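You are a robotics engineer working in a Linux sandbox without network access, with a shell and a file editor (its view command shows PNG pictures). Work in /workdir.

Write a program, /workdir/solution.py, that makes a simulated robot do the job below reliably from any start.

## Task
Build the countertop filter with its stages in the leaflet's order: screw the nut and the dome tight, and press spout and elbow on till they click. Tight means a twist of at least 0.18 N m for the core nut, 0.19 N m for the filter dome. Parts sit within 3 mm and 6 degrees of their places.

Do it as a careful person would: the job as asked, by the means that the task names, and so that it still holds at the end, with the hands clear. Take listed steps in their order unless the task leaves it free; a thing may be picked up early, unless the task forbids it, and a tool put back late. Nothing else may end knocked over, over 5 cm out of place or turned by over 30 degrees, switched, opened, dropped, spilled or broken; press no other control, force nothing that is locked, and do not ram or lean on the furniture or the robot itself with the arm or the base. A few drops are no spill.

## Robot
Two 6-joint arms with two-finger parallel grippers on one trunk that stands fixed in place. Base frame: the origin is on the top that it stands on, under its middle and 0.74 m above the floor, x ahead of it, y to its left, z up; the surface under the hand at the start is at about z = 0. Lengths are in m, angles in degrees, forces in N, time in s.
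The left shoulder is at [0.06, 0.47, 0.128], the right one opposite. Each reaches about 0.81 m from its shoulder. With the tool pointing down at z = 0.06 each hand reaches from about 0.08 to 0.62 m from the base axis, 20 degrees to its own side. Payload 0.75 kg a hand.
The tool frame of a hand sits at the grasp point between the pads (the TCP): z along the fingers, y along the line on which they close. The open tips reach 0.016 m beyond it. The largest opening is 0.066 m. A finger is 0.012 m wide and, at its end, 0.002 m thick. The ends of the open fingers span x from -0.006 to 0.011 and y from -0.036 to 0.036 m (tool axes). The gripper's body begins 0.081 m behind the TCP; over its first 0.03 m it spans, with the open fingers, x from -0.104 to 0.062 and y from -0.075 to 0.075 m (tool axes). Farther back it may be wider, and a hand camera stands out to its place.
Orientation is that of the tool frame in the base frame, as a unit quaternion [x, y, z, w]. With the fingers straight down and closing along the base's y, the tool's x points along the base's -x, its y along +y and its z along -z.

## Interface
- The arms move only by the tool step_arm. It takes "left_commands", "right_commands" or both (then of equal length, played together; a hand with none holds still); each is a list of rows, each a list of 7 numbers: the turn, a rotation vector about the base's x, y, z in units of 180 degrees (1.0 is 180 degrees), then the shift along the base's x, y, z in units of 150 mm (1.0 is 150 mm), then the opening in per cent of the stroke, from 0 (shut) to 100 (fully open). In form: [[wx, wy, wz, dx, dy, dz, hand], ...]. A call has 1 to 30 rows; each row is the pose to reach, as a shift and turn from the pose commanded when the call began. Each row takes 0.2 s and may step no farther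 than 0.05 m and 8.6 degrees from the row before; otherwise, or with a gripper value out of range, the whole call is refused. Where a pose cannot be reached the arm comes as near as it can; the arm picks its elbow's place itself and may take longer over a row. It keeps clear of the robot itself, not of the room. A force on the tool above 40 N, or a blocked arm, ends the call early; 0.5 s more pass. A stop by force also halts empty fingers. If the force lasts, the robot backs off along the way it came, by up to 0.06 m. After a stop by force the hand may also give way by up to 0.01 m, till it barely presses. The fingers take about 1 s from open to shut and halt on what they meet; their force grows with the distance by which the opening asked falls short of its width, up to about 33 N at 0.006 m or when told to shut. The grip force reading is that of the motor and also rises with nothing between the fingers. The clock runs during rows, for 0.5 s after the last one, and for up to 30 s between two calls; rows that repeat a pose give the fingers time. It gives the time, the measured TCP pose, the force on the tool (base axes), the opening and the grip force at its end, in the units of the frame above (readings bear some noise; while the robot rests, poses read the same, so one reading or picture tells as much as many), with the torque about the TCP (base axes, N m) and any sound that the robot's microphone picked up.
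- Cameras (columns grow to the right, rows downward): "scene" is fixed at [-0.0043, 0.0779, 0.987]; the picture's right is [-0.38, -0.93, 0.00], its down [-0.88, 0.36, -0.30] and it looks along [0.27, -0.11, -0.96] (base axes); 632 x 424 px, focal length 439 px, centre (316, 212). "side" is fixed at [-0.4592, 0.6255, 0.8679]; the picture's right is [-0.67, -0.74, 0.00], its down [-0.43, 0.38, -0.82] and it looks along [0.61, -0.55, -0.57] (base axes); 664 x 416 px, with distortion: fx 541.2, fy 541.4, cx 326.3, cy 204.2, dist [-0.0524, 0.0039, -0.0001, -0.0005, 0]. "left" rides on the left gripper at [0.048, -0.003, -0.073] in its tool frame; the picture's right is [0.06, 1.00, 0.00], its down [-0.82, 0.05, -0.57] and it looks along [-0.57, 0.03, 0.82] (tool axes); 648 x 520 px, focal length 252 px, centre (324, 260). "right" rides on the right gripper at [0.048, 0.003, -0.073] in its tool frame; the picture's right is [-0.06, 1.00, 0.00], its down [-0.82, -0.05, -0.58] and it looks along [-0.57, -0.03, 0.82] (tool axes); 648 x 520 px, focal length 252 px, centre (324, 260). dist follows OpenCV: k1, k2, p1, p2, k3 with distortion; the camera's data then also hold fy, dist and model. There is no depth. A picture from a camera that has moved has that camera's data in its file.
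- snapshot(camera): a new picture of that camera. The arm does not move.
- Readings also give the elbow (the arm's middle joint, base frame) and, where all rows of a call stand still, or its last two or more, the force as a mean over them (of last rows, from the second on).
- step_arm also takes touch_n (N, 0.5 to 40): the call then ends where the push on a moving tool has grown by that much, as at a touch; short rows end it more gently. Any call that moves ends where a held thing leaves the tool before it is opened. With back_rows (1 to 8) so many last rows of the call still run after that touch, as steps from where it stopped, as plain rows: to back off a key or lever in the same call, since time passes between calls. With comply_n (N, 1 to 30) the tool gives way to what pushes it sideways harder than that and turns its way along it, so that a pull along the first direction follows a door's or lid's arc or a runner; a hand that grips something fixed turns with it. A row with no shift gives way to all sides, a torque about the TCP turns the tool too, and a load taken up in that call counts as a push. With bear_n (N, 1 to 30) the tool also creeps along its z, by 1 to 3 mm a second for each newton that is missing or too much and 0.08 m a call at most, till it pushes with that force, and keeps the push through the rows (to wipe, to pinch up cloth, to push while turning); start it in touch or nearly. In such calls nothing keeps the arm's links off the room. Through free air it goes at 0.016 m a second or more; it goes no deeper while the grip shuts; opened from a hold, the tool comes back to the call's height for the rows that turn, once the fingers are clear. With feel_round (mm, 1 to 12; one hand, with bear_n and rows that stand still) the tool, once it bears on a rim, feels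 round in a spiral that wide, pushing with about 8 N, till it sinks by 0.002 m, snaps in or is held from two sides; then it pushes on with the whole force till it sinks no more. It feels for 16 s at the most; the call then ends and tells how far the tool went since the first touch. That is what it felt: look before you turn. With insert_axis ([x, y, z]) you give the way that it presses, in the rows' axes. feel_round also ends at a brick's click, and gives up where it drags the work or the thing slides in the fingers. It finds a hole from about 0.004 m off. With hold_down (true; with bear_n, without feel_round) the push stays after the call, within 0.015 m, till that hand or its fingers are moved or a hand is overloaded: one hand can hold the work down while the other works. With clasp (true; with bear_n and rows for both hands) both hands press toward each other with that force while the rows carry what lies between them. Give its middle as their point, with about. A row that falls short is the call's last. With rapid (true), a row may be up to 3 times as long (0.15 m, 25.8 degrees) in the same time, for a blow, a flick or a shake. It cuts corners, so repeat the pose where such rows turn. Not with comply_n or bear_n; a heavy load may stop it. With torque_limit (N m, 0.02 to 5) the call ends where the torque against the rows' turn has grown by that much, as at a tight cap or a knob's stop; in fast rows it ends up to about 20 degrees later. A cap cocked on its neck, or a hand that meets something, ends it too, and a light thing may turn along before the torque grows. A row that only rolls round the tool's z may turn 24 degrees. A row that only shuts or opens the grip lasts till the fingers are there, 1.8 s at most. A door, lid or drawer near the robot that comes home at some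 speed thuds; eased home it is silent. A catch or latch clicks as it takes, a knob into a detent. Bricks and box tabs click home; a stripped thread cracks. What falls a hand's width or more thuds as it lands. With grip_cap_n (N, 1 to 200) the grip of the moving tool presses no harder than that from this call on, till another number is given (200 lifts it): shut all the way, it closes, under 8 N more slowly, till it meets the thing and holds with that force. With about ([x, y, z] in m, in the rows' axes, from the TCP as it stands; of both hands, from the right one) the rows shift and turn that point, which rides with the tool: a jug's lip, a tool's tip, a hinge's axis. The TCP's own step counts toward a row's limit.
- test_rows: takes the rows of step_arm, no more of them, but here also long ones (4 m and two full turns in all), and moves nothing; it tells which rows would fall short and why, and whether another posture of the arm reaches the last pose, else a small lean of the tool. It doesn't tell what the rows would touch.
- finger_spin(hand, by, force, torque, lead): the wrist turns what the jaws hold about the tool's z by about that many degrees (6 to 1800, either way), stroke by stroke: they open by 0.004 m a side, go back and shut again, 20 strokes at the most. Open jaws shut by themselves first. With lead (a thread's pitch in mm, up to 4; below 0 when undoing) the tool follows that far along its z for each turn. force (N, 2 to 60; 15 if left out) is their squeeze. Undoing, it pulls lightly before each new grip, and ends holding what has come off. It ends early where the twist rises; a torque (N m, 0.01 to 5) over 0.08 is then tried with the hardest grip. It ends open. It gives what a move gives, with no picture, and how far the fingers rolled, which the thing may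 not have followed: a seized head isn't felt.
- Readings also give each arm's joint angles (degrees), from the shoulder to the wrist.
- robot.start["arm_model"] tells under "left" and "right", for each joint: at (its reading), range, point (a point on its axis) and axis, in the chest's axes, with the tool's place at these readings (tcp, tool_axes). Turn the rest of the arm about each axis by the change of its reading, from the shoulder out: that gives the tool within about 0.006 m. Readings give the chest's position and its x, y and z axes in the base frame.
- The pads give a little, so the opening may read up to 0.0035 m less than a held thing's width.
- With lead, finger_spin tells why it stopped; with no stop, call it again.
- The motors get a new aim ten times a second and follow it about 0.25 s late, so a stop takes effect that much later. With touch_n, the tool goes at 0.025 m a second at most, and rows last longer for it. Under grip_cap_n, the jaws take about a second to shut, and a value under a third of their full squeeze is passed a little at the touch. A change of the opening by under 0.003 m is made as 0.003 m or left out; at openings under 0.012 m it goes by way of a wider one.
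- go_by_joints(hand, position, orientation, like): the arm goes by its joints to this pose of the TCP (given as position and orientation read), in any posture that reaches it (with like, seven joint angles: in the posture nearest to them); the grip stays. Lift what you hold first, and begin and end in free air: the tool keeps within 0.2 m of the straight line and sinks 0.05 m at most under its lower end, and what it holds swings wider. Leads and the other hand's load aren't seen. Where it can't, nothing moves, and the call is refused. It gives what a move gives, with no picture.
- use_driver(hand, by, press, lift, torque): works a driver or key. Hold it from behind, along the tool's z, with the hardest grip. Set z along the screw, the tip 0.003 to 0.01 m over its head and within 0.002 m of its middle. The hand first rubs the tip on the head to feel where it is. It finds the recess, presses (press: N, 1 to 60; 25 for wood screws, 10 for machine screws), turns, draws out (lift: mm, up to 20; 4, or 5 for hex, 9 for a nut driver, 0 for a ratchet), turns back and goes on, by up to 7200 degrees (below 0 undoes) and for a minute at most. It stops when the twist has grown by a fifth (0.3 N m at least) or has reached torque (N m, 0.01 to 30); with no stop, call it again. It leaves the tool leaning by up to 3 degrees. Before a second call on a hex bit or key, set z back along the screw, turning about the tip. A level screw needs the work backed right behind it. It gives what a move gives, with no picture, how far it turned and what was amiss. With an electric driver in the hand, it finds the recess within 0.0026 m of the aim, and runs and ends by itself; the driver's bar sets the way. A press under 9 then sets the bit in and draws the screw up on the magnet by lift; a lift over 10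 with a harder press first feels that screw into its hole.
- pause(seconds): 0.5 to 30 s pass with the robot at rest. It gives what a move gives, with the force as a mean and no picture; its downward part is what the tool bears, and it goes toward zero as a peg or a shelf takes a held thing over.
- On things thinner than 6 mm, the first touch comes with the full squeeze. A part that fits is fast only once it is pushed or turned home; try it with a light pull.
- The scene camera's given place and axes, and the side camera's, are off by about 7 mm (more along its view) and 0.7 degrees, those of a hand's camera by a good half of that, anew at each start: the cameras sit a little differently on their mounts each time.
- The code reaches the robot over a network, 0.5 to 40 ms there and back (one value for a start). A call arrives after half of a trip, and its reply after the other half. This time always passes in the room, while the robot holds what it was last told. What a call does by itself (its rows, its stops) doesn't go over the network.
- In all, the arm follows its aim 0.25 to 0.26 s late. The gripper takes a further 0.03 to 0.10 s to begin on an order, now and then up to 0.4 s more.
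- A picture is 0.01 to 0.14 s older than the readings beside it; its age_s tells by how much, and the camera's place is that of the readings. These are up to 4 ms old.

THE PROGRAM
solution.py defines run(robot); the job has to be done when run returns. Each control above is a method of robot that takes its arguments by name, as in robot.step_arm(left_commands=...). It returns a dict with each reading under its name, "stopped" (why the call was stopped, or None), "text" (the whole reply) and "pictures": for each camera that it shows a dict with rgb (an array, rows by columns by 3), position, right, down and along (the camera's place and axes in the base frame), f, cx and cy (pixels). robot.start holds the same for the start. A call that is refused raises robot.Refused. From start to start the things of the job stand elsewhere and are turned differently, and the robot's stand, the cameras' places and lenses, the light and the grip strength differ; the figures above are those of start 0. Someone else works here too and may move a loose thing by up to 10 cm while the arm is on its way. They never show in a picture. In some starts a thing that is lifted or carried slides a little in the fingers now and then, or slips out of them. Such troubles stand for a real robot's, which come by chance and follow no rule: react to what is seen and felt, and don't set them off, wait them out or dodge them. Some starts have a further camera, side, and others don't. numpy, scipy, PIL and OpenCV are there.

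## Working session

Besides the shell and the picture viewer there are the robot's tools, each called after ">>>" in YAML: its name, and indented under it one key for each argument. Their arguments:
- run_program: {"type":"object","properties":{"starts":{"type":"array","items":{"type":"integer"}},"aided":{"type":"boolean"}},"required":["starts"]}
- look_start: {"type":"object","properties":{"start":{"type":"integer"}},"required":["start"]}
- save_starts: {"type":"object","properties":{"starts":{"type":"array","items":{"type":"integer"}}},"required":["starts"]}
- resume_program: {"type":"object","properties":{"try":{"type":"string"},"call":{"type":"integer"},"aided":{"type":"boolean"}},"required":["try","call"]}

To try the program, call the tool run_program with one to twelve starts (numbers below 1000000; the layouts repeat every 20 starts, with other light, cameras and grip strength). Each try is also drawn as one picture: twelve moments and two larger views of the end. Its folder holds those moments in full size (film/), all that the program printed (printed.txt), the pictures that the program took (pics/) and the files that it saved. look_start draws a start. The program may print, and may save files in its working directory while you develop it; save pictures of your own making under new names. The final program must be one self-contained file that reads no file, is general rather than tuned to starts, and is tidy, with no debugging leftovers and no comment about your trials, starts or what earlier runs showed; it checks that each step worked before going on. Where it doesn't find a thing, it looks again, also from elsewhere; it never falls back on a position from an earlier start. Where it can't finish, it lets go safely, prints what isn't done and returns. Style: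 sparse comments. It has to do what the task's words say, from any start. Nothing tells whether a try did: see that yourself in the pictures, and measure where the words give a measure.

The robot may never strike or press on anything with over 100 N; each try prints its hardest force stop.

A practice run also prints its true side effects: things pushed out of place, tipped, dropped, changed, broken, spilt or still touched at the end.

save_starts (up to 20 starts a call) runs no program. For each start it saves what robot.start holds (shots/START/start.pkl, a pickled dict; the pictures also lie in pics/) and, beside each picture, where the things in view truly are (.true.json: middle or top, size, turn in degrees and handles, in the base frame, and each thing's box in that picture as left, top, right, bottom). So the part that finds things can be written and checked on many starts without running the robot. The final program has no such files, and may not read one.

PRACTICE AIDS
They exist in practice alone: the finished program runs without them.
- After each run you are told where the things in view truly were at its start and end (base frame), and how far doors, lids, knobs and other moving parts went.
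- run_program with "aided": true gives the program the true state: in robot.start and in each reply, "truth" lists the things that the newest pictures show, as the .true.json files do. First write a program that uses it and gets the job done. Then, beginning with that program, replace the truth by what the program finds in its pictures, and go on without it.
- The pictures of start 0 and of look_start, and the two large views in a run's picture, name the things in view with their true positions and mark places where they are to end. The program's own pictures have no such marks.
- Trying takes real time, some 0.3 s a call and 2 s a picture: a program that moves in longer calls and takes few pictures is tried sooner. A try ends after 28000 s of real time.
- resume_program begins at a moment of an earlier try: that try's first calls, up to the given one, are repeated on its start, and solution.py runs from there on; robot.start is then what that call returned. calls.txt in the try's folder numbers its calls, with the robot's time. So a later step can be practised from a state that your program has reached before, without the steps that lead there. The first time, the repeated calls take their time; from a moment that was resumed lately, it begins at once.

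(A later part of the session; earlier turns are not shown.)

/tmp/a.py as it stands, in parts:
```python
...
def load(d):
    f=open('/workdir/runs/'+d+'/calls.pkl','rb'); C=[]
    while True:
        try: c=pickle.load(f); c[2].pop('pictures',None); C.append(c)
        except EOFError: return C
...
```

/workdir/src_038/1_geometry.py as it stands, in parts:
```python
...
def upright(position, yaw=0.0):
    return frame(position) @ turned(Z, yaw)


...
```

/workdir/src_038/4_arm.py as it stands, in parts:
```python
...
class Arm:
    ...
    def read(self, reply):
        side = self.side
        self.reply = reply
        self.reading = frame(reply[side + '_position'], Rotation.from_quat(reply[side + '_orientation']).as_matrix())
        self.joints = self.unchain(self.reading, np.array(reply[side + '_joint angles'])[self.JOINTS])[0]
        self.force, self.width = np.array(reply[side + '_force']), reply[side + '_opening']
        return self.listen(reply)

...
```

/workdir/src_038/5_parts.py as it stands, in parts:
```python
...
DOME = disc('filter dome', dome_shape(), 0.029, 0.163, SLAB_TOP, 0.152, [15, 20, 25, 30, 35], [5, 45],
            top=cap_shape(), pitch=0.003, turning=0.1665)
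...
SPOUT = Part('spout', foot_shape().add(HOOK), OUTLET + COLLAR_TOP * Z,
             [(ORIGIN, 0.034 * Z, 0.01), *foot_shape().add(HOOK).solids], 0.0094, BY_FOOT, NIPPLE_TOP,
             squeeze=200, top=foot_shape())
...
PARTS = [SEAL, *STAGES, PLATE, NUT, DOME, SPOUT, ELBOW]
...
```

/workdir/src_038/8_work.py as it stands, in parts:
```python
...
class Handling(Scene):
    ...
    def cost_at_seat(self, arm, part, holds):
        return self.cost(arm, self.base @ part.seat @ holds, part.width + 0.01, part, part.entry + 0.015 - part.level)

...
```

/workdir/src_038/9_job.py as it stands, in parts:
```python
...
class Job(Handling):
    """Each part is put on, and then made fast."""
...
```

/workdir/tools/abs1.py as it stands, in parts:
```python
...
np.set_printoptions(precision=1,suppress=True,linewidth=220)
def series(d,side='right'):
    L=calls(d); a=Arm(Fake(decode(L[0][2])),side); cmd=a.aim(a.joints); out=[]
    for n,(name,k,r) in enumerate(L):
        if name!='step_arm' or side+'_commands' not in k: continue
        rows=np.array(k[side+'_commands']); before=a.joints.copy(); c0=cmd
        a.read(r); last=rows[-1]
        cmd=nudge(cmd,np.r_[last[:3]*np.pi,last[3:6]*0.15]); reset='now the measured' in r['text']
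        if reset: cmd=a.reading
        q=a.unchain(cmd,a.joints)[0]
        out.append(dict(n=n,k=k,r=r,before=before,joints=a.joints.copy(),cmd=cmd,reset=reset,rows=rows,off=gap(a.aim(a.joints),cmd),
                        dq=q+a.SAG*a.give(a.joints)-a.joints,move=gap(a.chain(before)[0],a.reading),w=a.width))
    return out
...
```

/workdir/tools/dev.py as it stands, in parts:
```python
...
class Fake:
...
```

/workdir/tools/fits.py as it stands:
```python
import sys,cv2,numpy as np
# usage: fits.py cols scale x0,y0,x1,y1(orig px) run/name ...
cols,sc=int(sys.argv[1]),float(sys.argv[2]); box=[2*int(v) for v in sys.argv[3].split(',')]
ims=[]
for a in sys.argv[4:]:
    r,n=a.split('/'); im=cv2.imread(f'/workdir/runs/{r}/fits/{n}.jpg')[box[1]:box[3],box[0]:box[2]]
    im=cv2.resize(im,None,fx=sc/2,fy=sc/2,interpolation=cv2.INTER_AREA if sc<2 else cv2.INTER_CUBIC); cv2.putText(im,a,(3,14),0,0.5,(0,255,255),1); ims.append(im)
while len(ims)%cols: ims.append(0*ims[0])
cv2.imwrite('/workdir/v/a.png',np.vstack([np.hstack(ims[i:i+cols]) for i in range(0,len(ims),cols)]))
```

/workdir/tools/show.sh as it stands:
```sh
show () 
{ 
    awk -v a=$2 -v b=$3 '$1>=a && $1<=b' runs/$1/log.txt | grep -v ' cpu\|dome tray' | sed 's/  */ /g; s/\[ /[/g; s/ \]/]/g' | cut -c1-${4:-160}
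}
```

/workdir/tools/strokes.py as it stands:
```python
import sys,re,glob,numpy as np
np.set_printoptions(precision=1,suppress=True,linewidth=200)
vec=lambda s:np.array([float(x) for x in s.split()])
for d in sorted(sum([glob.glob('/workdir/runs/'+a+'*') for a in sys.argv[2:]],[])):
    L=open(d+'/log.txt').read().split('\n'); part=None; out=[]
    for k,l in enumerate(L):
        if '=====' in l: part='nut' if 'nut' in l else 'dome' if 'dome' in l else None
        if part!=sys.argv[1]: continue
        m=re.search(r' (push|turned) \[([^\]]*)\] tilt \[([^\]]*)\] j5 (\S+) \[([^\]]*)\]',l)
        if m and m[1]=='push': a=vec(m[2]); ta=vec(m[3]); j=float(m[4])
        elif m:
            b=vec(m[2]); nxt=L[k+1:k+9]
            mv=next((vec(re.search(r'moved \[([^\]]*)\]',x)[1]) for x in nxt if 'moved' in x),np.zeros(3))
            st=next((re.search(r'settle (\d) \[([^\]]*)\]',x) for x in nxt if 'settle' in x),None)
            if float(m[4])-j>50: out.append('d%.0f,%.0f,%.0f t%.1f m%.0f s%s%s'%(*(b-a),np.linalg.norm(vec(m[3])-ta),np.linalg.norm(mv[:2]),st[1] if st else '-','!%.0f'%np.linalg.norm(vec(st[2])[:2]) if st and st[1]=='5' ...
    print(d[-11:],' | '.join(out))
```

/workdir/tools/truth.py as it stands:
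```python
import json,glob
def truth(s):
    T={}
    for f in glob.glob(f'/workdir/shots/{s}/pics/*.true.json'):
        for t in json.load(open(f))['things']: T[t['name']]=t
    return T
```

```bash
cd /workdir; python3 tools/strokes.py dome 038 | cut -c1-200; python3 tools/strokes.py nut 038 | cut -c1-260; for d in runs/038*; do echo == $d; cat $d/printed.txt; grep "TROUBLE\|straddle again\|askew\|CRASH\|stopped in" $d/log.txt | grep -v "torque grew" | sed 's/  */ /g' | cut -c1-170; done
```

```text
038_start56 d0,0,-5 t1.1 m2 s2 | d1,-0,-4 t1.3 m0 s1
038_start60 d1,-1,-4 t1.2 m1 s3 | d0,-0,-3 t0.9 m0 s1 | d-0,2,-1 t1.4 m1 s1
038_start63 
038_start70 d1,1,-3 t1.1 m1 s3 | d1,-1,-4 t0.9 m0 s2 | d-1,1,-0 t0.9 m1 s3
038_start56 d1,-0,-1 t0.2 m0 s1 | d1,-0,-1 t0.3 m0 s1 | d-0,0,-1 t0.2 m0 s1 | d-1,0,-1 t0.3 m2 s1 | d1,0,-1 t0.1 m0 s2 | d1,0,-2 t0.1 m0 s1 | d-0,1,-1 t0.4 m1 s2
038_start60 d1,-0,-1 t0.2 m0 s1 | d1,-0,-1 t0.1 m0 s2 | d1,-0,-1 t0.1 m0 s1 | d0,-0,-1 t0.2 m1 s2 | d1,-0,-1 t0.1 m0 s1 | d-2,0,-1 t0.2 m0 s1 | d1,1,-1 t0.1 m0 s4
038_start63 
038_start70 d1,1,-2 t0.3 m0 s1 | d0,-0,-2 t0.1 m0 s1 | d1,0,-2 t0.1 m0 s1 | d1,-1,-1 t0.1 m0 s1 | d2,-1,-1 t0.3 m0 s1 | d0,0,-1 t0.0 m0 s2 | d1,2,-1 t0.3 m1 s4
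== runs/038_start56
528 814.4 straddle again [-0.39 -0.55 4.02]
637 1009.0 askew 5.39
716 1144.8 askew 0.40
== runs/038_start60
642 997.8 askew 0.46
698 1093.6 askew 1.28
== runs/038_start63
513 786.2 TROUBLE the base is not where it was
523 819.2 TROUBLE the base is not where it was
537 854.9 TROUBLE the base is not where it was
576 932.8 TROUBLE the base is not where it was
701 1131.0 straddle again [-0.43 0.35 -7.52]
710 1141.1 straddle again [ -0.13 0.74 -10.31]
771 1240.5 askew 1.15
822 1339.7 askew 0.95
== runs/038_start70
344 546.5 straddle again [ 0.17 0.54 -3.2 ]
419 663.8 straddle again [ 0.46 -0.78 4.45]
655 1038.0 askew 2.28
719 1148.0 askew 1.01
```

```bash
cd /workdir; . tools/show.sh; grep "=====" runs/038_start63/log.txt | tail -14; show 038_start63 495 730 165 | grep -v "lower\|settle" | head -120
```

```text
317 489.8 ===== pressure plate above
331 507.0 ===== core nut
355 538.0 ===== core nut above
481 735.0 ===== core nut snug
496 759.8 ===== filter dome
560 906.6 ===== filter dome
592 974.1 ===== filter dome above
695 1124.2 ===== filter dome snug
728 1166.9 ===== spout
754 1204.9 ===== spout above
771 1240.5 ===== spout loose
787 1266.5 ===== inlet elbow
811 1322.0 ===== inlet elbow above
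822 1339.7 ===== inlet elbow loose
495 755.1 travel left [200. 459.9 287.8] margin 36.6 [61.64 74.09] 20
496 759.8 ===== filter dome
496 759.8 travel right [303.76 -181.67 290.46] margin 4.0 [25.49 111.48] 13
498 763.4 spot filter dome q 0.74 n 132 c 0.46 [332.66 -154.38 1.86] tilt [0.01 0.09] yaw -0.0
498 763.4 plan filter dome [3 1] 0.00 0.76
498 763.4 travel right [330.36 -154.78 190.72] margin 4.0 [105.79 8.96] 10
500 767.9 filter dome q 0.72 n 105 c 0.85 [332.18 -155.23 2.54] tilt [0.58 0.2] yaw -0.0 moved [-0.49 -0.85 0.67]
505 774.0 gripped 56.40 18.50
506 775.3 travel right [189.05 6.15 338.33] margin 4.0 [26.62 16.79] 16
508 779.3 held q 0.82 n 125 c 0.46 [-0.84 0.6 -0.81] tilt [1.66 -0.77] yaw 1.2 turned [0.79 1.65 1.14]
508 779.3 base q 0.42 n 40 c 0.27 [210.89 55.48 -0.07] tilt [-0.02 0.01] yaw -35.9 moved [1.51 0.09 -0.28]
508 779.3 misplaced [54.87 179.22 1.91]
513 786.2 held q 0.80 n 125 c 0.46 [0.24 0.14 -0.26] tilt [-0.02 -1.72] yaw 2.7 turned [1.72 -0.06 2.72]
513 786.2 (wide search, near had 0.05)
513 786.2 base q 0.23 n 40 c 0.24 [182.71 62.16 -0.01] tilt [-0.11 0.05] yaw -32.4 moved [-28.13 6.64 0.06]
513 786.2 TROUBLE the base is not where it was
516 792.0 travel right [200. -460.1 287.8] margin 4.0 [41.68 -44.36] 28
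518 798.4 base [209.71 55.17 -0.07] -36.60 [0.81, 0.81, 0.42]
518 798.4 inlet elbow [209. -265.] 0.28
518 798.4 travel right [190.01 5.49 336.76] margin 4.0 [-41.46 17.26] 24
520 814.2 held q 0.82 n 125 c 0.46 [0.01 -0.03 0.03] tilt [-0.09 -0.33] yaw 0.6 turned [0.33 -0.1 0.62]
520 814.2 base q 0.45 n 40 c 0.25 [211.11 55.39 -0.23] tilt [-0.01 0.01] yaw -35.8 moved [1.4 0.23 -0.17]
520 814.2 misplaced [53.85 173.77 1.17]
523 819.2 held q 0.86 n 126 c 0.44 [-0.38 0.03 0.79] tilt [-1.21 1.24] yaw -2.2 turned [-1.22 -1.23 -2.24]
523 819.2 (wide search, near had 0.05)
523 819.2 base q 0.20 n 40 c 0.24 [183.21 62.37 -0.17] tilt [-0.12 0.07] yaw -38.5 moved [-27.86 6.95 0.06]
523 819.2 TROUBLE the base is not where it was
526 825.3 travel right [200. -460.1 287.8] margin 4.0 [39.93 -47.51] 28
528 831.6 base [209.67 55.16 0.] -36.57 [0.8, 0.81, 0.52]
528 831.6 inlet elbow [209. -268.] 0.28
528 831.6 travel right [189.84 4.99 337.4] margin 4.0 [-43.46 17.05] 24
530 846.0 held q 0.84 n 123 c 0.50 [1.92 -0.16 2.93] tilt [1.19 0.75] yaw -1.4 turned [-0.76 1.18 -1.44]
530 846.0 base q 0.47 n 40 c 0.25 [211.19 55.74 -0.16] tilt [-0.02 0.01] yaw -35.8 moved [1.52 0.58 -0.16]
530 846.0 misplaced [56.7 169.71 2.65]
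537 854.9 held q 0.86 n 125 c 0.49 [0.06 0.03 0.48] tilt [-1.38 0.16] yaw -0.4 turned [-0.16 -1.38 -0.38]
537 854.9 (wide search, near had 0.07)
537 854.9 base q 0.23 n 40 c 0.23 [183.17 62.4 -0.1] tilt [-0.12 0.05] yaw -36.2 moved [-27.98 6.62 0.06]
537 854.9 TROUBLE the base is not where it was
540 861.0 travel right [328.25 -156.04 204.89] margin 15.2 [40.15 42.54] 17
552 877.7 travel right [200. -460.1 287.8] margin 4.0 [26.41 24.9] 16
554 881.7 base [209.59 55.18 0.01] -36.57 [0.81, 0.81, 0.81]
554 881.7 filter dome [335. -160.] 0.35
554 881.7 inlet elbow [209. -268.] 0.28
554 881.7 travel right [175.11 -58.59 311.43] margin 4.0 [26.72 80.53] 19
556 897.1 base q 0.97 n 154 c 0.24 [209.6 55.34 0.06] tilt [-0.13 -0.16] yaw -35.7 moved [0.01 0.16 0.05]
556 897.1 seated q 0.19 n 69 c 0.10 [209.12 55.35 54.66] tilt [-0. 0.] yaw -35.7 off [-0.48 0.01 30.6] [-0. -0. -0.]
556 897.1 seek: the filter dome is not to be seen on the base
556 897.1 travel right [274.6 -44.2 311.49] margin 57.1 [82.11 162.28] 10
558 901.5 base q 0.98 n 83 c 0.28 [209.99 56.31 0.34] tilt [-0.15 -0.04] yaw -36.1 moved [0.39 0.97 0.29]
558 901.5 seated q 0.33 n 69 c 0.07 [209.14 55.3 34.42] tilt [-0. -0.] yaw -36.1 off [-0.85 -1.01 10.07] [0. -0. -0.]
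558 901.5 seek: the filter dome is not to be seen on the base
558 901.5 travel right [138.67 -38.8 311.77] margin 5.1 [162.88 30.07] 14
560 906.6 base q 1.00 n 140 c 0.25 [209.57 55.06 0.19] tilt [-0.02 -0.14] yaw -35.8 moved [-0.42 -1.25 -0.15]
560 906.6 seated q 0.26 n 69 c 0.09 [207.55 57.96 39.64] tilt [-0. 0.] yaw -35.8 off [-2.02 2.89 15.44] [-0. -0. 0.]
560 906.6 seek: the filter dome is not to be seen on the base
560 906.6 ===== filter dome
560 906.6 travel right [306.12 -189.55 292.5] margin 4.0 [27.14 111.48] 9
562 910.7 spot filter dome q 0.79 n 135 c 0.44 [333.26 -156.06 2.11] tilt [-0.07 0.06] yaw 0.0
562 910.7 plan filter dome [3 1] 0.00 0.78
562 910.7 travel right [330.96 -156.46 190.96] margin 4.0 [113.65 8.96] 10
564 915.0 filter dome q 0.76 n 107 c 0.84 [333.18 -156.81 2.41] tilt [0.55 0.16] yaw -0.0 moved [-0.07 -0.75 0.3]
571 923.1 gripped 56.40 18.90
572 924.4 travel right [189.71 6.38 339.36] margin 4.0 [24.54 16.79] 16
574 928.5 held q 0.84 n 123 c 0.46 [-0.61 0.41 -1.24] tilt [1.69 -1.04] yaw 1.6 turned [1.06 1.68 1.58]
574 928.5 base q 0.42 n 40 c 0.25 [210.99 55.49 0.05] tilt [-0.01 0.02] yaw -35.5 moved [1.42 0.43 -0.14]
574 928.5 misplaced [55.81 179.16 2.16]
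576 932.8 held q 0.84 n 125 c 0.49 [-0.6 -0.1 1.] tilt [-1.06 1.24] yaw -2.1 turned [-1.22 -1.08 -2.12]
576 932.8 (wide search, near had 0.05)
576 932.8 base q 0.23 n 40 c 0.24 [183.66 63.01 0.12] tilt [-0.11 0.06] yaw -32.3 moved [-27.31 7.47 0.06]
576 932.8 TROUBLE the base is not where it was
579 938.7 travel right [200. -460.1 287.8] margin 4.0 [38.59 -48.29] 28
581 945.1 base [209.59 55.16 0.01] -36.56 [0.81, 0.81, 0.82]
581 945.1 inlet elbow [209. -268.] 0.28
581 945.1 travel right [189.78 5.44 338.32] margin 4.0 [-42.35 16.75] 24
583 960.3 held q 0.81 n 129 c 0.50 [0.98 0.02 0.94] tilt [-2.62 1.] yaw -1.8 turned [-0.96 -2.64 -1.83]
583 960.3 base q 0.55 n 40 c 0.27 [211.09 55.8 -0.01] tilt [-0.01 0.] yaw -35.9 moved [1.5 0.64 -0.02]
583 960.3 misplaced [47.13 172.8 1.1]
585 964.6 held q 0.84 n 128 c 0.53 [-0.01 -0.08 0.02] tilt [0.08 -0.29] yaw 0.5 turned [0.29 0.08 0.47]
585 964.6 base q 0.55 n 40 c 0.23 [211.4 55.72 -0.01] tilt [-0.03 -0.] yaw -35.8 moved [0.35 -0.09 0.01]
585 964.6 misplaced [1.08 169.39 0.5]
586 964.6 held q 0.82 n 127 c 0.52 [-0.23 0.07 0.27] tilt [0.07 -0.57] yaw 1.0 turned [0.57 0.06 1.]
586 964.6 base q 0.42 n 40 c 0.23 [211.29 54.94 -0.03] tilt [-0.02 -0.02] yaw -35.7 moved [-0.02 -0.77 -0.03]
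586 964.6 misplaced [2.51 169.84 0.54]
591 974.1 held q 0.80 n 127 c 0.53 [-0.22 0.12 0.23] tilt [0.04 -0.48] yaw 0.9 turned [0.48 0.03 0.9]
591 974.1 base q 0.55 n 40 c 0.23 [211.33 54.59 -0.03] tilt [-0.02 -0.03] yaw -35.7 moved [0.11 -0.3 -0.]
591 974.1 misplaced [1.63 169.28 0.49]
592 974.1 held q 0.80 n 127 c 0.53 [0.02 -0.06 -0.01] tilt [-0.01 -0.02] yaw 0.1 turned [0.02 -0.01 0.08]
592 974.1 base q 0.60 n 40 c 0.23 [211.16 54.76 -0.04] tilt [-0.03 0.01] yaw -35.8 moved [-0.13 0.25 -0.01]
592 974.1 misplaced [0.97 169.84 0.4]
592 974.1 ===== filter dome above
602 992.6 missed [0.93 0.82] next [-0.5 -0.5]
629 1024.6 come to filter dome left [0.33]
629 1024.6 travel right [200. -460.1 287.8] margin 3.1 [20.32 24.9] 24
630 1032.0 travel left [206.74 56.17 237.11] margin 4.0 [77.07 26.87] 20
632 1037.0 base q 0.99 n 89 c 0.26 [209.48 54.94 0.64] tilt [0. -0.09] yaw -36.8 moved [-1.08 0.64 0.69]
632 1037.0 seated q 0.98 n 63 c 0.91 [208.99 54.36 30.16] tilt [-0. -0.] yaw -36.8 off [-0.49 -0.58 5.52] [0. -0. -0.]
633 1037.0 base q 1.00 n 90 c 0.26 [209.43 54.88 0.66] tilt [-0.01 -0.03] yaw -36.8 moved [-0.05 -0.06 0.02]
633 1037.0 seated q 0.98 n 63 c 0.91 [208.95 54.37 30.07] tilt [-0. -0.] yaw -36.8 off [-0.47 -0.51 5.41] [0. -0. -0.]
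646 1053.1 grip [210.25 55.59 196.55] tilt [0.03 0.45] j5 164.2 [-1.9 4.7 0.3] [-0.27, -0.19, 0.02] w 56.0 push 0.0
647 1054.6 push [210.46 55.59 196.35] tilt [0.11 0.53] j5 164.3 [-0.2 3.8 3.8] [-0.22, -0.02, 0.0] w 56.0 push 8.8
648 1059.7 turned [210.64 55.16 193.67] tilt [-0.98 -0.39] j5 -164.6 [1.3 -0.2 3.8] [-0.46, 0.81, 0.11] w 56.2 push 8.8
651 1061.5 base q 0.99 n 85 c 0.30 [211.51 55.79 0.18] tilt [0.15 0.04] yaw -37.9 moved [2.09 0.91 -0.48]
651 1061.5 seated q 0.95 n 59 c 0.82 [212.47 56.06 27.84] tilt [0. 0.] yaw -37.9 off [0.96 0.27 3.66] [-0. 0. 0.]
669 1083.4 grip [211.95 55.16 195.23] tilt [0.19 0.45] j5 164.2 [-0.1 0. 0.] [-0.11, 0.22, -0.01] w 56.8 push 0.0
670 1084.9 push [211.94 55.14 195.24] tilt [0.03 0.28] j5 164.1 [0.4 -5.3 10.8] [0.11, 0.19, 0.05] w 56.8 push 9.0
671 1095.6 turned [213.61 55.8 192.22] tilt [-0.78 -0.51] j5 -164.7 [-0.8 5.5 0.2] [-0.65, 0.73, 0.12] w 56.8 push 9.0
674 1097.2 base q 1.00 n 85 c 0.30 [214.55 57.43 0.37] tilt [0.17 -0.] yaw -39.2 moved [3.03 1.64 0.19]
674 1097.2 seated q 0.98 n 61 c 0.79 [215.43 57.63 25.42] tilt [0. 0.] yaw -39.2 off [0.88 0.2 1.06] [-0. 0. -0.]
689 1116.0 grip [214.98 56.68 193.15] tilt [-0.04 0.22] j5 165.3 [-0.3 0.5 0.2] [-0.05, 0.05, 0.0] w 56.8 push 0.0
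690 1117.5 push [214.98 56.67 193.05] tilt [-0.12 0.13] j5 165.3 [-0.6 1.1 8.5] [0.05, 0.06, 0.04] w 56.8 push 8.9
691 1120.5 >> step_arm ['stopped in row 7 (left hand): the torque grew by the amount asked; the commanded pose is now the measured one']
691 1120.5 turned [216.72 56.7 192.38] tilt [1.49 0.8] j5 95.4 [-0.6 2.2 0.5] [0.06, -0.03, -0.34] w 56.8 push 0.0
694 1122.3 base q 1.00 n 102 c 0.27 [218.03 58.2 0.15] tilt [0.1 -0.11] yaw -42.0 moved [3.48 0.78 -0.22]
694 1122.3 seated q 0.95 n 62 c 0.74 [218.31 57.37 24.33] tilt [0. -0.] yaw -42.0 off [0.29 -0.83 0.18] [0. 0. 0.]
695 1124.2 ===== filter dome snug
701 1131.0 straddle again [-0.43 0.35 -7.52]
710 1141.1 straddle again [-0.13 0.74 -10.31]
718 1150.9 grip [219.03 57.68 190.49] tilt [0.14 -0.1] j5 95.2 [0.6 0. 0.1] [-0.19, -0.02, -0.03] w 56.8 push 0.0
719 1152.6 push [219.03 57.68 190.39] tilt [0.14 -0.1] j5 95.2 [1.8 -2. 13.4] [0.1, 0.14, -0.01] w 56.8 push 11.9
720 1154.8 >> step_arm ['stopped in row 5 (left hand): the torque grew by the amount asked; the commanded pose is now the measured one']
```

```bash
cd /workdir; python3 tools/fits.py 3 0.8 0,0,648,520 038_start63/508_base 038_start63/513_base 038_start63/585_base; sed -i "s/def series(d,side='right')/def series(d,side=os.environ.get('SIDE','right'))/" tools/abs1.py; SIDE=left python3 tools/abs1.py 038_start63 690 722; . tools/show.sh; show 038_start63 694 718 165 | grep "lower\|settle\|again"
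```

```text
690 5   cmd [ -0.5   1.  -11.6] mv [ 0.  -0.  -0.1] off [  0.9   1.8 -18.5] dq [0.06, -0.16, 3.79, -0.58, -3.54, -0.12] j5 165 w57
691 29 R cmd [0. 0. 0.] mv [ 2.   1.2 -0.4] off [-0.   0.2 -8.7] dq [0.0, 0.86, 0.34, 0.0, 0.0, 0.0] j5 95 w57
692 2   cmd [ 0.1 -0.2  8.7] mv [ 0.  -0.1  0.1] off [ 0.   0.1 -0.1] dq [-0.0, -0.03, 0.06, 0.0, -0.04, -0.23] j5 96 w57
693 1   cmd [0. 0. 0.] mv [-0.2 -0.1  0.2] off [ 0.2  0.2 -0.3] dq [0.01, -0.05, 0.13, -0.11, -0.12, -0.45] j5 96 w66
695 3   cmd [ 4.6 -0.6 16.6] mv [ 1.9 -0.1 23.2] off [ 3.  -0.8 -6.9] dq [-0.37, 0.9, -0.05, 0.1, -0.06, -1.26] j5 96 w66
696 4   cmd [  0.3   1.7 -11.3] mv [ 1.7 -0.7 -4.7] off [  1.6   1.7 -13.6] dq [-0.17, 1.04, 0.99, -0.21, -0.17, -1.0] j5 95 w66
697 3   cmd [-4.  -1.2 -3.5] mv [-0.5  1.  -3.4] off [ -1.9  -0.5 -13.6] dq [0.4, 1.36, 0.53, -0.35, 0.14, -0.73] j5 95 w66
698 3   cmd [ 0.  -0.  -3.4] mv [ 0.2 -0.7 -2.4] off [ -2.1   0.3 -14.7] dq [0.4, 1.29, 0.81, -0.36, 0.03, -0.78] j5 95 w66
699 3   cmd [-0.   0.1 -2.8] mv [-0.1 -0.5 -2.7] off [ -2.1   0.9 -14.8] dq [0.37, 1.28, 0.85, -0.36, 0.14, -0.81] j5 95 w66
700 3   cmd [ 0.  -0.1 -3.3] mv [ 0.   0.3 -3.7] off [ -2.1   0.6 -14.4] dq [0.37, 1.26, 0.81, -0.33, 0.05, -0.83] j5 95 w66
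701 3   cmd [-0.5  1.6  7.4] mv [-0.1  0.6 -0.9] off [-2.5  1.6 -6.1] dq [0.32, -0.09, 1.29, -0.2, -0.59, -0.88] j5 95 w66
702 3   cmd [ 0.6 -0.5  6.4] mv [-0.2  0.   1.6] off [-1.8  1.  -1.4] dq [0.27, -0.2, 0.56, -0.25, -0.15, -0.8] j5 95 w66
703 3   cmd [ 1.1 -3.2  6.5] mv [ 0.3  0.3 14. ] off [-0.9 -2.7 -8.9] dq [0.23, 1.22, -0.17, -0.03, 0.05, -0.73] j5 95 w66
704 4   cmd [ -1.1   1.4 -11.3] mv [ 0.7 -1.7 -5.3] off [ -2.7   0.5 -14.9] dq [0.33, 1.06, 1.21, -0.08, -0.29, -0.68] j5 95 w66
705 3   cmd [-0.8  2.1  7.1] mv [-0.3  0.3 -1.4] off [-3.2  2.3 -6.4] dq [0.3, -0.05, 1.26, -0.03, -0.24, -0.93] j5 95 w66
706 3   cmd [-0.   0.1 -1.7] mv [-0.9  0.1 -1.6] off [-2.4  2.3 -6.5] dq [0.3, 0.14, 1.0, -0.26, -0.01, -0.83] j5 95 w66
707 3   cmd [ 0.  -0.  -1.5] mv [ 0.   0.7 -1. ] off [-2.3  1.6 -6.9] dq [0.26, 0.12, 1.12, -0.13, -0.33, -1.15] j5 95 w66
708 3   cmd [ 0.1  0.  -0.7] mv [-0.1  0.5 -1.9] off [-2.1  1.2 -5.8] dq [0.26, 0.15, 0.85, -0.12, -0.21, -1.15] j5 95 w66
709 3   cmd [ 0.  -0.  -2.5] mv [ 0.  -0.2 -1.4] off [-2.1  1.4 -6.8] dq [0.25, 0.2, 0.98, -0.13, -0.27, -1.05] j5 95 w66
710 3   cmd [-0.  -0.  -0.9] mv [ 0.2 -0.4 -0.2] off [-2.3  1.8 -7.5] dq [0.27, 0.19, 1.13, -0.15, -0.29, -1.21] j5 95 w66
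711 3   cmd [ 0.2 -1.   7. ] mv [-0.9  0.3 -0.2] off [-1.2  0.5 -0.3] dq [0.18, -0.26, 0.46, -0.12, -0.28, -0.94] j5 95 w66
712 3   cmd [ 1.1 -3.3  5.1] mv [ 0.5 -0.7 14.6] off [-0.5 -2.4 -9.9] dq [0.18, 1.23, 0.01, -0.06, -0.05, -0.93] j5 95 w66
713 4   cmd [ -0.    2.5 -11.6] mv [ 0.1 -0.3 -6.2] off [ -0.7   0.5 -15.3] dq [0.18, 1.27, 0.97, -0.28, -0.15, -0.98] j5 95 w66
714 3   cmd [-0.2  0.4 -3.9] mv [-0.3  1.2 -6.1] off [ -0.6  -0.2 -13.1] dq [0.2, 1.04, 0.9, -0.28, -0.43, -0.77] j5 95 w66
715 4   cmd [0.  1.8 2.5] mv [ 1.2 -0.8 -6.4] off [-1.9  2.6 -4.2] dq [0.19, -0.41, 1.41, -0.18, -0.64, -0.63] j5 95 w66
716 4   cmd [-0.4  1.  -6. ] mv [-1.1  1.6 -6. ] off [-1.2  2.1 -4.2] dq [0.19, -0.06, 0.88, -0.31, -0.22, -1.07] j5 95 w66
717 2   cmd [ 2.1 -1.  -3.6] mv [ 0.1  0.6 -0.3] off [ 0.8  0.5 -7.4] dq [-0.09, 0.64, 0.44, -0.08, -0.18, -0.81] j5 95 w66
718 1   cmd [0. 0. 0.] mv [ 0.2 -0.  -0. ] off [ 0.6  0.5 -7.4] dq [-0.06, 0.62, 0.46, -0.08, -0.19, -0.79] j5 95 w57
719 6   cmd [ -0.8   1.5 -15.4] mv [ 0.  -0.  -0.1] off [ -0.1   2.  -22.8] dq [-0.06, 2.05, 1.2, -0.01, -0.09, -0.79] j5 95 w57
720 20 R cmd [0. 0. 0.] mv [ 0.  -0.1 -0. ] off [-0.1  0.2 -8.7] dq [0.0, 0.86, 0.34, 0.0, 0.0, 0.0] j5 89 w57
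721 2   cmd [ 0.1 -0.2  8.7] mv [0.  0.1 0.1] off [ 0.  -0.1 -0.1] dq [0.0, 0.02, -0.02, -0.0, -0.01, 0.0] j5 89 w57
722 1   cmd [0. 0. 0.] mv [-0.3 -0.2  0.2] off [ 0.3  0.1 -0.3] dq [0.01, -0.02, 0.08, -0.11, -0.09, -0.23] j5 89 w66
695 1124.2 settle 1 [0.75 0.27 -2.74] [0.31 0.19 -0.55]
695 1124.2 settle 0 [0.75 0.28 -2.74] [0.31 0.19 -0.]
695 1124.2 lower 25.24 push 2.2 [0.75 0.28] [0.31 0.19 -0.] [-4.2 7.3 -4.8] 66.00
696 1125.5 lower 20.58 push 2.6 [-0.91 1.06] [0.63 -0.1 0.07] [0.8 -4.4 3.6] 66.00
697 1126.6 lower 17.21 push 2.7 [-0.41 0.05] [0.29 -0.18 0.07] [-0.2 3.1 1.1] 66.00
698 1127.7 lower 14.80 push 3.5 [-0.62 0.76] [0.41 -0.15 0.02] [1.1 -2. 4.3] 66.00
699 1128.8 lower 12.10 push 3.6 [-0.52 1.26] [0.4 -0.15 0.02] [1. -1.5 3.8] 66.00
700 1129.9 lower 8.43 push 3.3 [-0.53 0.96] [0.18 -0.2 -0.] [0.8 -1.8 3.9] 66.00
701 1131.0 lower 7.52 push 4.9 [-0.43 0.35] [0.04 -0.11 -0.01] [2.5 -4.7 0.4] 66.00
701 1131.0 straddle again [-0.43 0.35 -7.52]
703 1133.2 settle 1 [-0.52 0.03 -0.56] [0.36 0.07 0.12]
703 1133.2 lower 23.06 push 0.5 [-0.52 0.03] [0.36 0.07 0.] [-4. 11.4 -4.4] 66.00
704 1134.5 lower 17.77 push 3.0 [-1.23 1.74] [0.36 0.07 -0.04] [1.3 -1.1 3.8] 66.00
705 1135.6 lower 16.38 push 4.5 [-0.93 1.43] [0.24 0.05 -0.16] [3.4 -10.4 4.2] 66.00
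706 1136.7 lower 14.82 push 4.5 [-0.03 1.33] [0.29 -0.18 -0.18] [3.8 -10. 2.] 66.00
707 1137.8 lower 13.82 push 4.9 [-0.03 0.63] [0.04 -0.11 -0.07] [2.5 -5.7 0.8] 66.00
708 1138.9 lower 11.93 push 4.0 [0.07 0.13] [-0.07 -0.14 -0.09] [4.7 -11.5 3.3] 66.00
709 1140.0 lower 10.52 push 4.9 [0.07 0.33] [0.04 -0.11 0.01] [3.5 -10.6 3.3] 66.00
710 1141.1 lower 10.31 push 5.4 [-0.13 0.74] [0.15 -0.09 -0.11] [3.7 -8.1 3.5] 66.00
710 1141.1 straddle again [-0.13 0.74 -10.31]
712 1143.3 settle 1 [0.27 1.11 -2.18] [0.38 -0.04 0.01]
712 1143.3 lower 24.68 push 1.7 [0.27 1.11] [0.38 -0.04 0.] [-3.2 11.9 -5.4] 66.00
713 1144.7 lower 18.48 push 2.6 [0.17 1.42] [0.38 -0.04 -0.06] [0.7 -2.3 4.2] 66.00
714 1145.8 lower 12.50 push 0.9 [0.47 0.23] [-0.49 -0.35 0.17] [-1.7 5.3 -0.9] 66.00
715 1147.3 lower 5.97 push 1.1 [-0.75 1.03] [0.1 0.14 -0.18] [4.9 -11.4 3.7] 66.00
716 1148.6 lower -0.03 push -0.0 [0.34 -0.57] [0.24 0.05 -0.13] [3.5 -13.8 2.4] 66.00
716 1148.6 settle 0 [0.34 -0.57 0.03] [0.24 0.05 -0.13]
```

View /workdir/v/a.png

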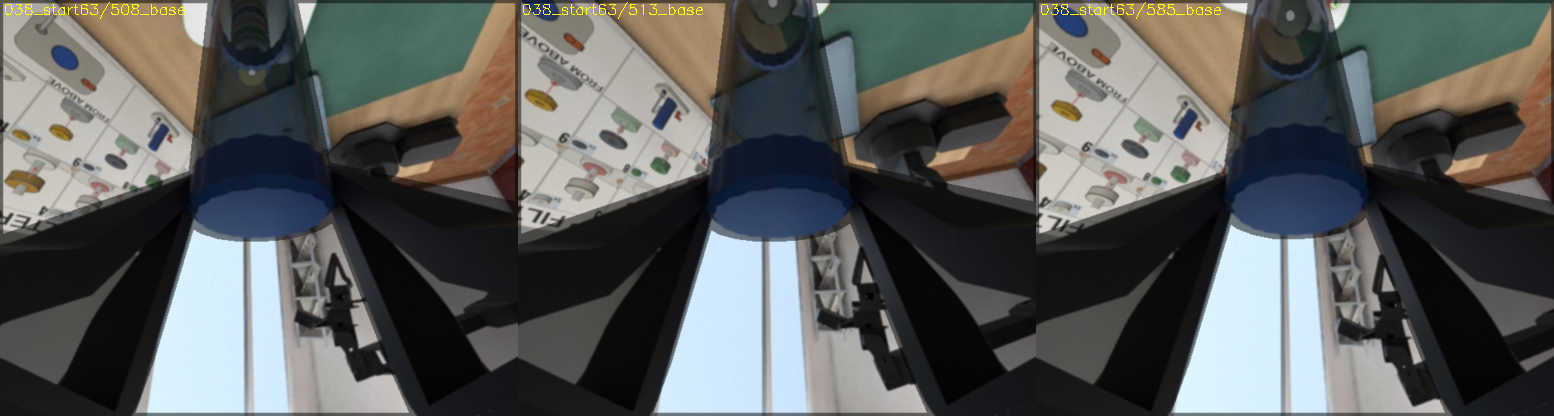

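```bash
cd /workdir; for d in runs/03[4578]*; do echo ${d#runs/} $(awk '/===== filter dome$/{f=1} /===== filter dome above/{f=0} f' $d/log.txt | grep "plan filter\|base q" | head -5 | sed 's/.*plan filter dome/P/; s/.*base q \([0-9.]*\) n \([0-9]*\).*/\1\/\2/; s/  */ /g'); done; python3 - <<'E'
exec(open('/workdir/tools/dev.py').read())
np.set_printoptions(precision=1,suppress=True,linewidth=220)
def log(*a): pass
for s in range(20):
    T=truth(s); st=pickle.load(open('/workdir/shots/%d/start.pkl'%s,'rb'))
    job=Job(Fake(st)); b=T['filter base']; job.base=upright(b['centre'][:2]+[0],b['yaw'])
    job.far=max(t['centre'][0] for n,t in T.items() if n in [p.name for p in PARTS if p is not SPOUT])+0.07
    for p in PARTS[:-3]: job.mounted[p]=p.seat
    print(s,job.cost_at_seat(job.arms['right'],DOME,DOME.grasps).min(1))
E
```

```text
034_start21 P [0 3] 0.00 0.22 0.86/59 0.79/216 0.79/206 0.78/207
034_start22 P [1 4] 0.00 0.11 1.00/63 0.82/107 0.88/104
034_start23 P [2 5] 0.00 0.13 1.00/55 1.00/49
034_start24
034_start26
034_start28
034_start29 P [1 3] 0.00 0.08 0.99/75 0.84/124
034_start31 P [1 3] 0.00 0.09 1.00/64 0.94/86 0.93/86
034_start32
034_start35 P [0 3] 0.00 0.10 0.99/81 0.90/218
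034_start37 P [2 3] 0.00 0.13 0.99/72 1.00/18 1.00/19 1.00/18
034_start39 P [1 4] 0.00 0.11 1.00/48 0.76/220 0.74/225 P [1 4] 0.00 0.09
035_start23 P [2 2] 0.00 0.62 1.00/57 1.00/55 0.98/54
035_start24 P [ 2 33] 0.00 0.92 0.72/40 0.60/40 0.50/40
035_start26 P [ 1 35] 0.00 0.59 0.97/40 0.82/243 0.78/243 0.81/243
035_start28 P [ 0 35] 0.00 0.46 1.00/102 0.85/309
035_start29 P [ 1 35] 0.00 0.61 1.00/67 0.82/73 0.84/70 0.89/74
035_start32 P [1 1] 0.00 0.47 1.00/75 0.82/192 0.82/203 0.87/201
035_start35 P [ 0 34] 0.00 0.59 0.99/71 0.92/195 0.94/207 0.85/264
035_start39 P [ 1 34] 0.00 0.79 1.00/48 0.82/245 0.80/241 0.82/240
037_start40 P [ 0 34] 0.00 0.58 1.00/89 0.90/192 0.91/192 0.84/215
037_start41 P [ 0 32] 0.00 0.69 0.90/50 0.75/198 0.73/202 0.70/214
037_start42 P [0 4] 0.00 0.24 1.00/93 0.83/281 0.84/285
037_start43 P [2 2] 0.00 0.63 0.98/54 0.98/48
037_start44 P [ 2 33] 0.00 0.92 0.75/40 0.78/40 0.75/40 0.80/40
037_start45 P [0 3] 0.00 0.45 1.00/56 0.87/152 0.87/167 0.87/205
037_start46 P [ 1 35] 0.00 0.59 0.42/40 0.57/40 0.57/40 0.60/40
037_start47 P [ 0 33] 0.00 0.67 1.00/40 0.89/140
037_start48 P [ 0 35] 0.00 0.46 0.99/86 0.81/264 0.90/207 0.90/210
037_start49 P [ 1 35] 0.00 0.61 1.00/76 0.81/195
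037_start50 P [ 1 34] 0.00 0.74 1.00/53 0.80/176 0.85/182
037_start51 P [ 1 35] 0.00 0.64 1.00/72 0.83/146 0.81/158 0.83/162
038_start56 P [ 1 33] 0.00 0.85 0.91/65 0.74/225 0.78/214 0.81/211
038_start60 P [ 0 35] 0.00 0.54 1.00/87 0.76/254 0.70/205
038_start63 P [3 1] 0.00 0.76 0.42/40 0.23/40 0.45/40 0.20/40
038_start70 P [ 1 34] 0.00 0.72 1.00/40 0.69/216
0 [0.  0.1 0.1 0.3 0.8 1.7 1.2]
1 [0.  0.1 0.1 0.3 0.7 1.9 1.2]
2 [0.  0.1 0.1 0.1 0.6 2.  1.2]
3 [inf inf 0.  0.  0.  inf 0.5]
4 [inf 0.5 0.  0.  0.  inf 0.7]
5 [0.  0.  0.  0.3 0.7 1.7 1.2]
6 [0.4 0.1 0.1 0.1 0.1 inf 1. ]
7 [0.  0.  0.  0.  0.3 inf 1.1]
8 [0.  0.  0.1 0.5 0.8 1.6 1.2]
9 [0.4 0.  0.  0.  0.  inf 0.8]
10 [inf 0.1 0.1 0.1 0.1 inf 0.7]
11 [0.8 0.  0.  0.  0.  inf 0.8]
12 [inf 0.  0.1 0.1 0.1 inf 0.8]
13 [inf 0.1 0.1 0.1 0.1 inf 0.8]
14 [0.  0.  0.  0.1 0.5 2.3 1.2]
15 [0.  0.  0.  0.1 0.7 1.9 1.2]
16 [inf 0.6 0.1 0.1 0.1 inf 0.7]
17 [inf 0.1 0.  0.  0.1 inf 0.8]
18 [0.5 0.1 0.1 0.1 0.1 inf 1. ]
19 [0.3 0.  0.  0.1 0.1 inf 1. ]
```

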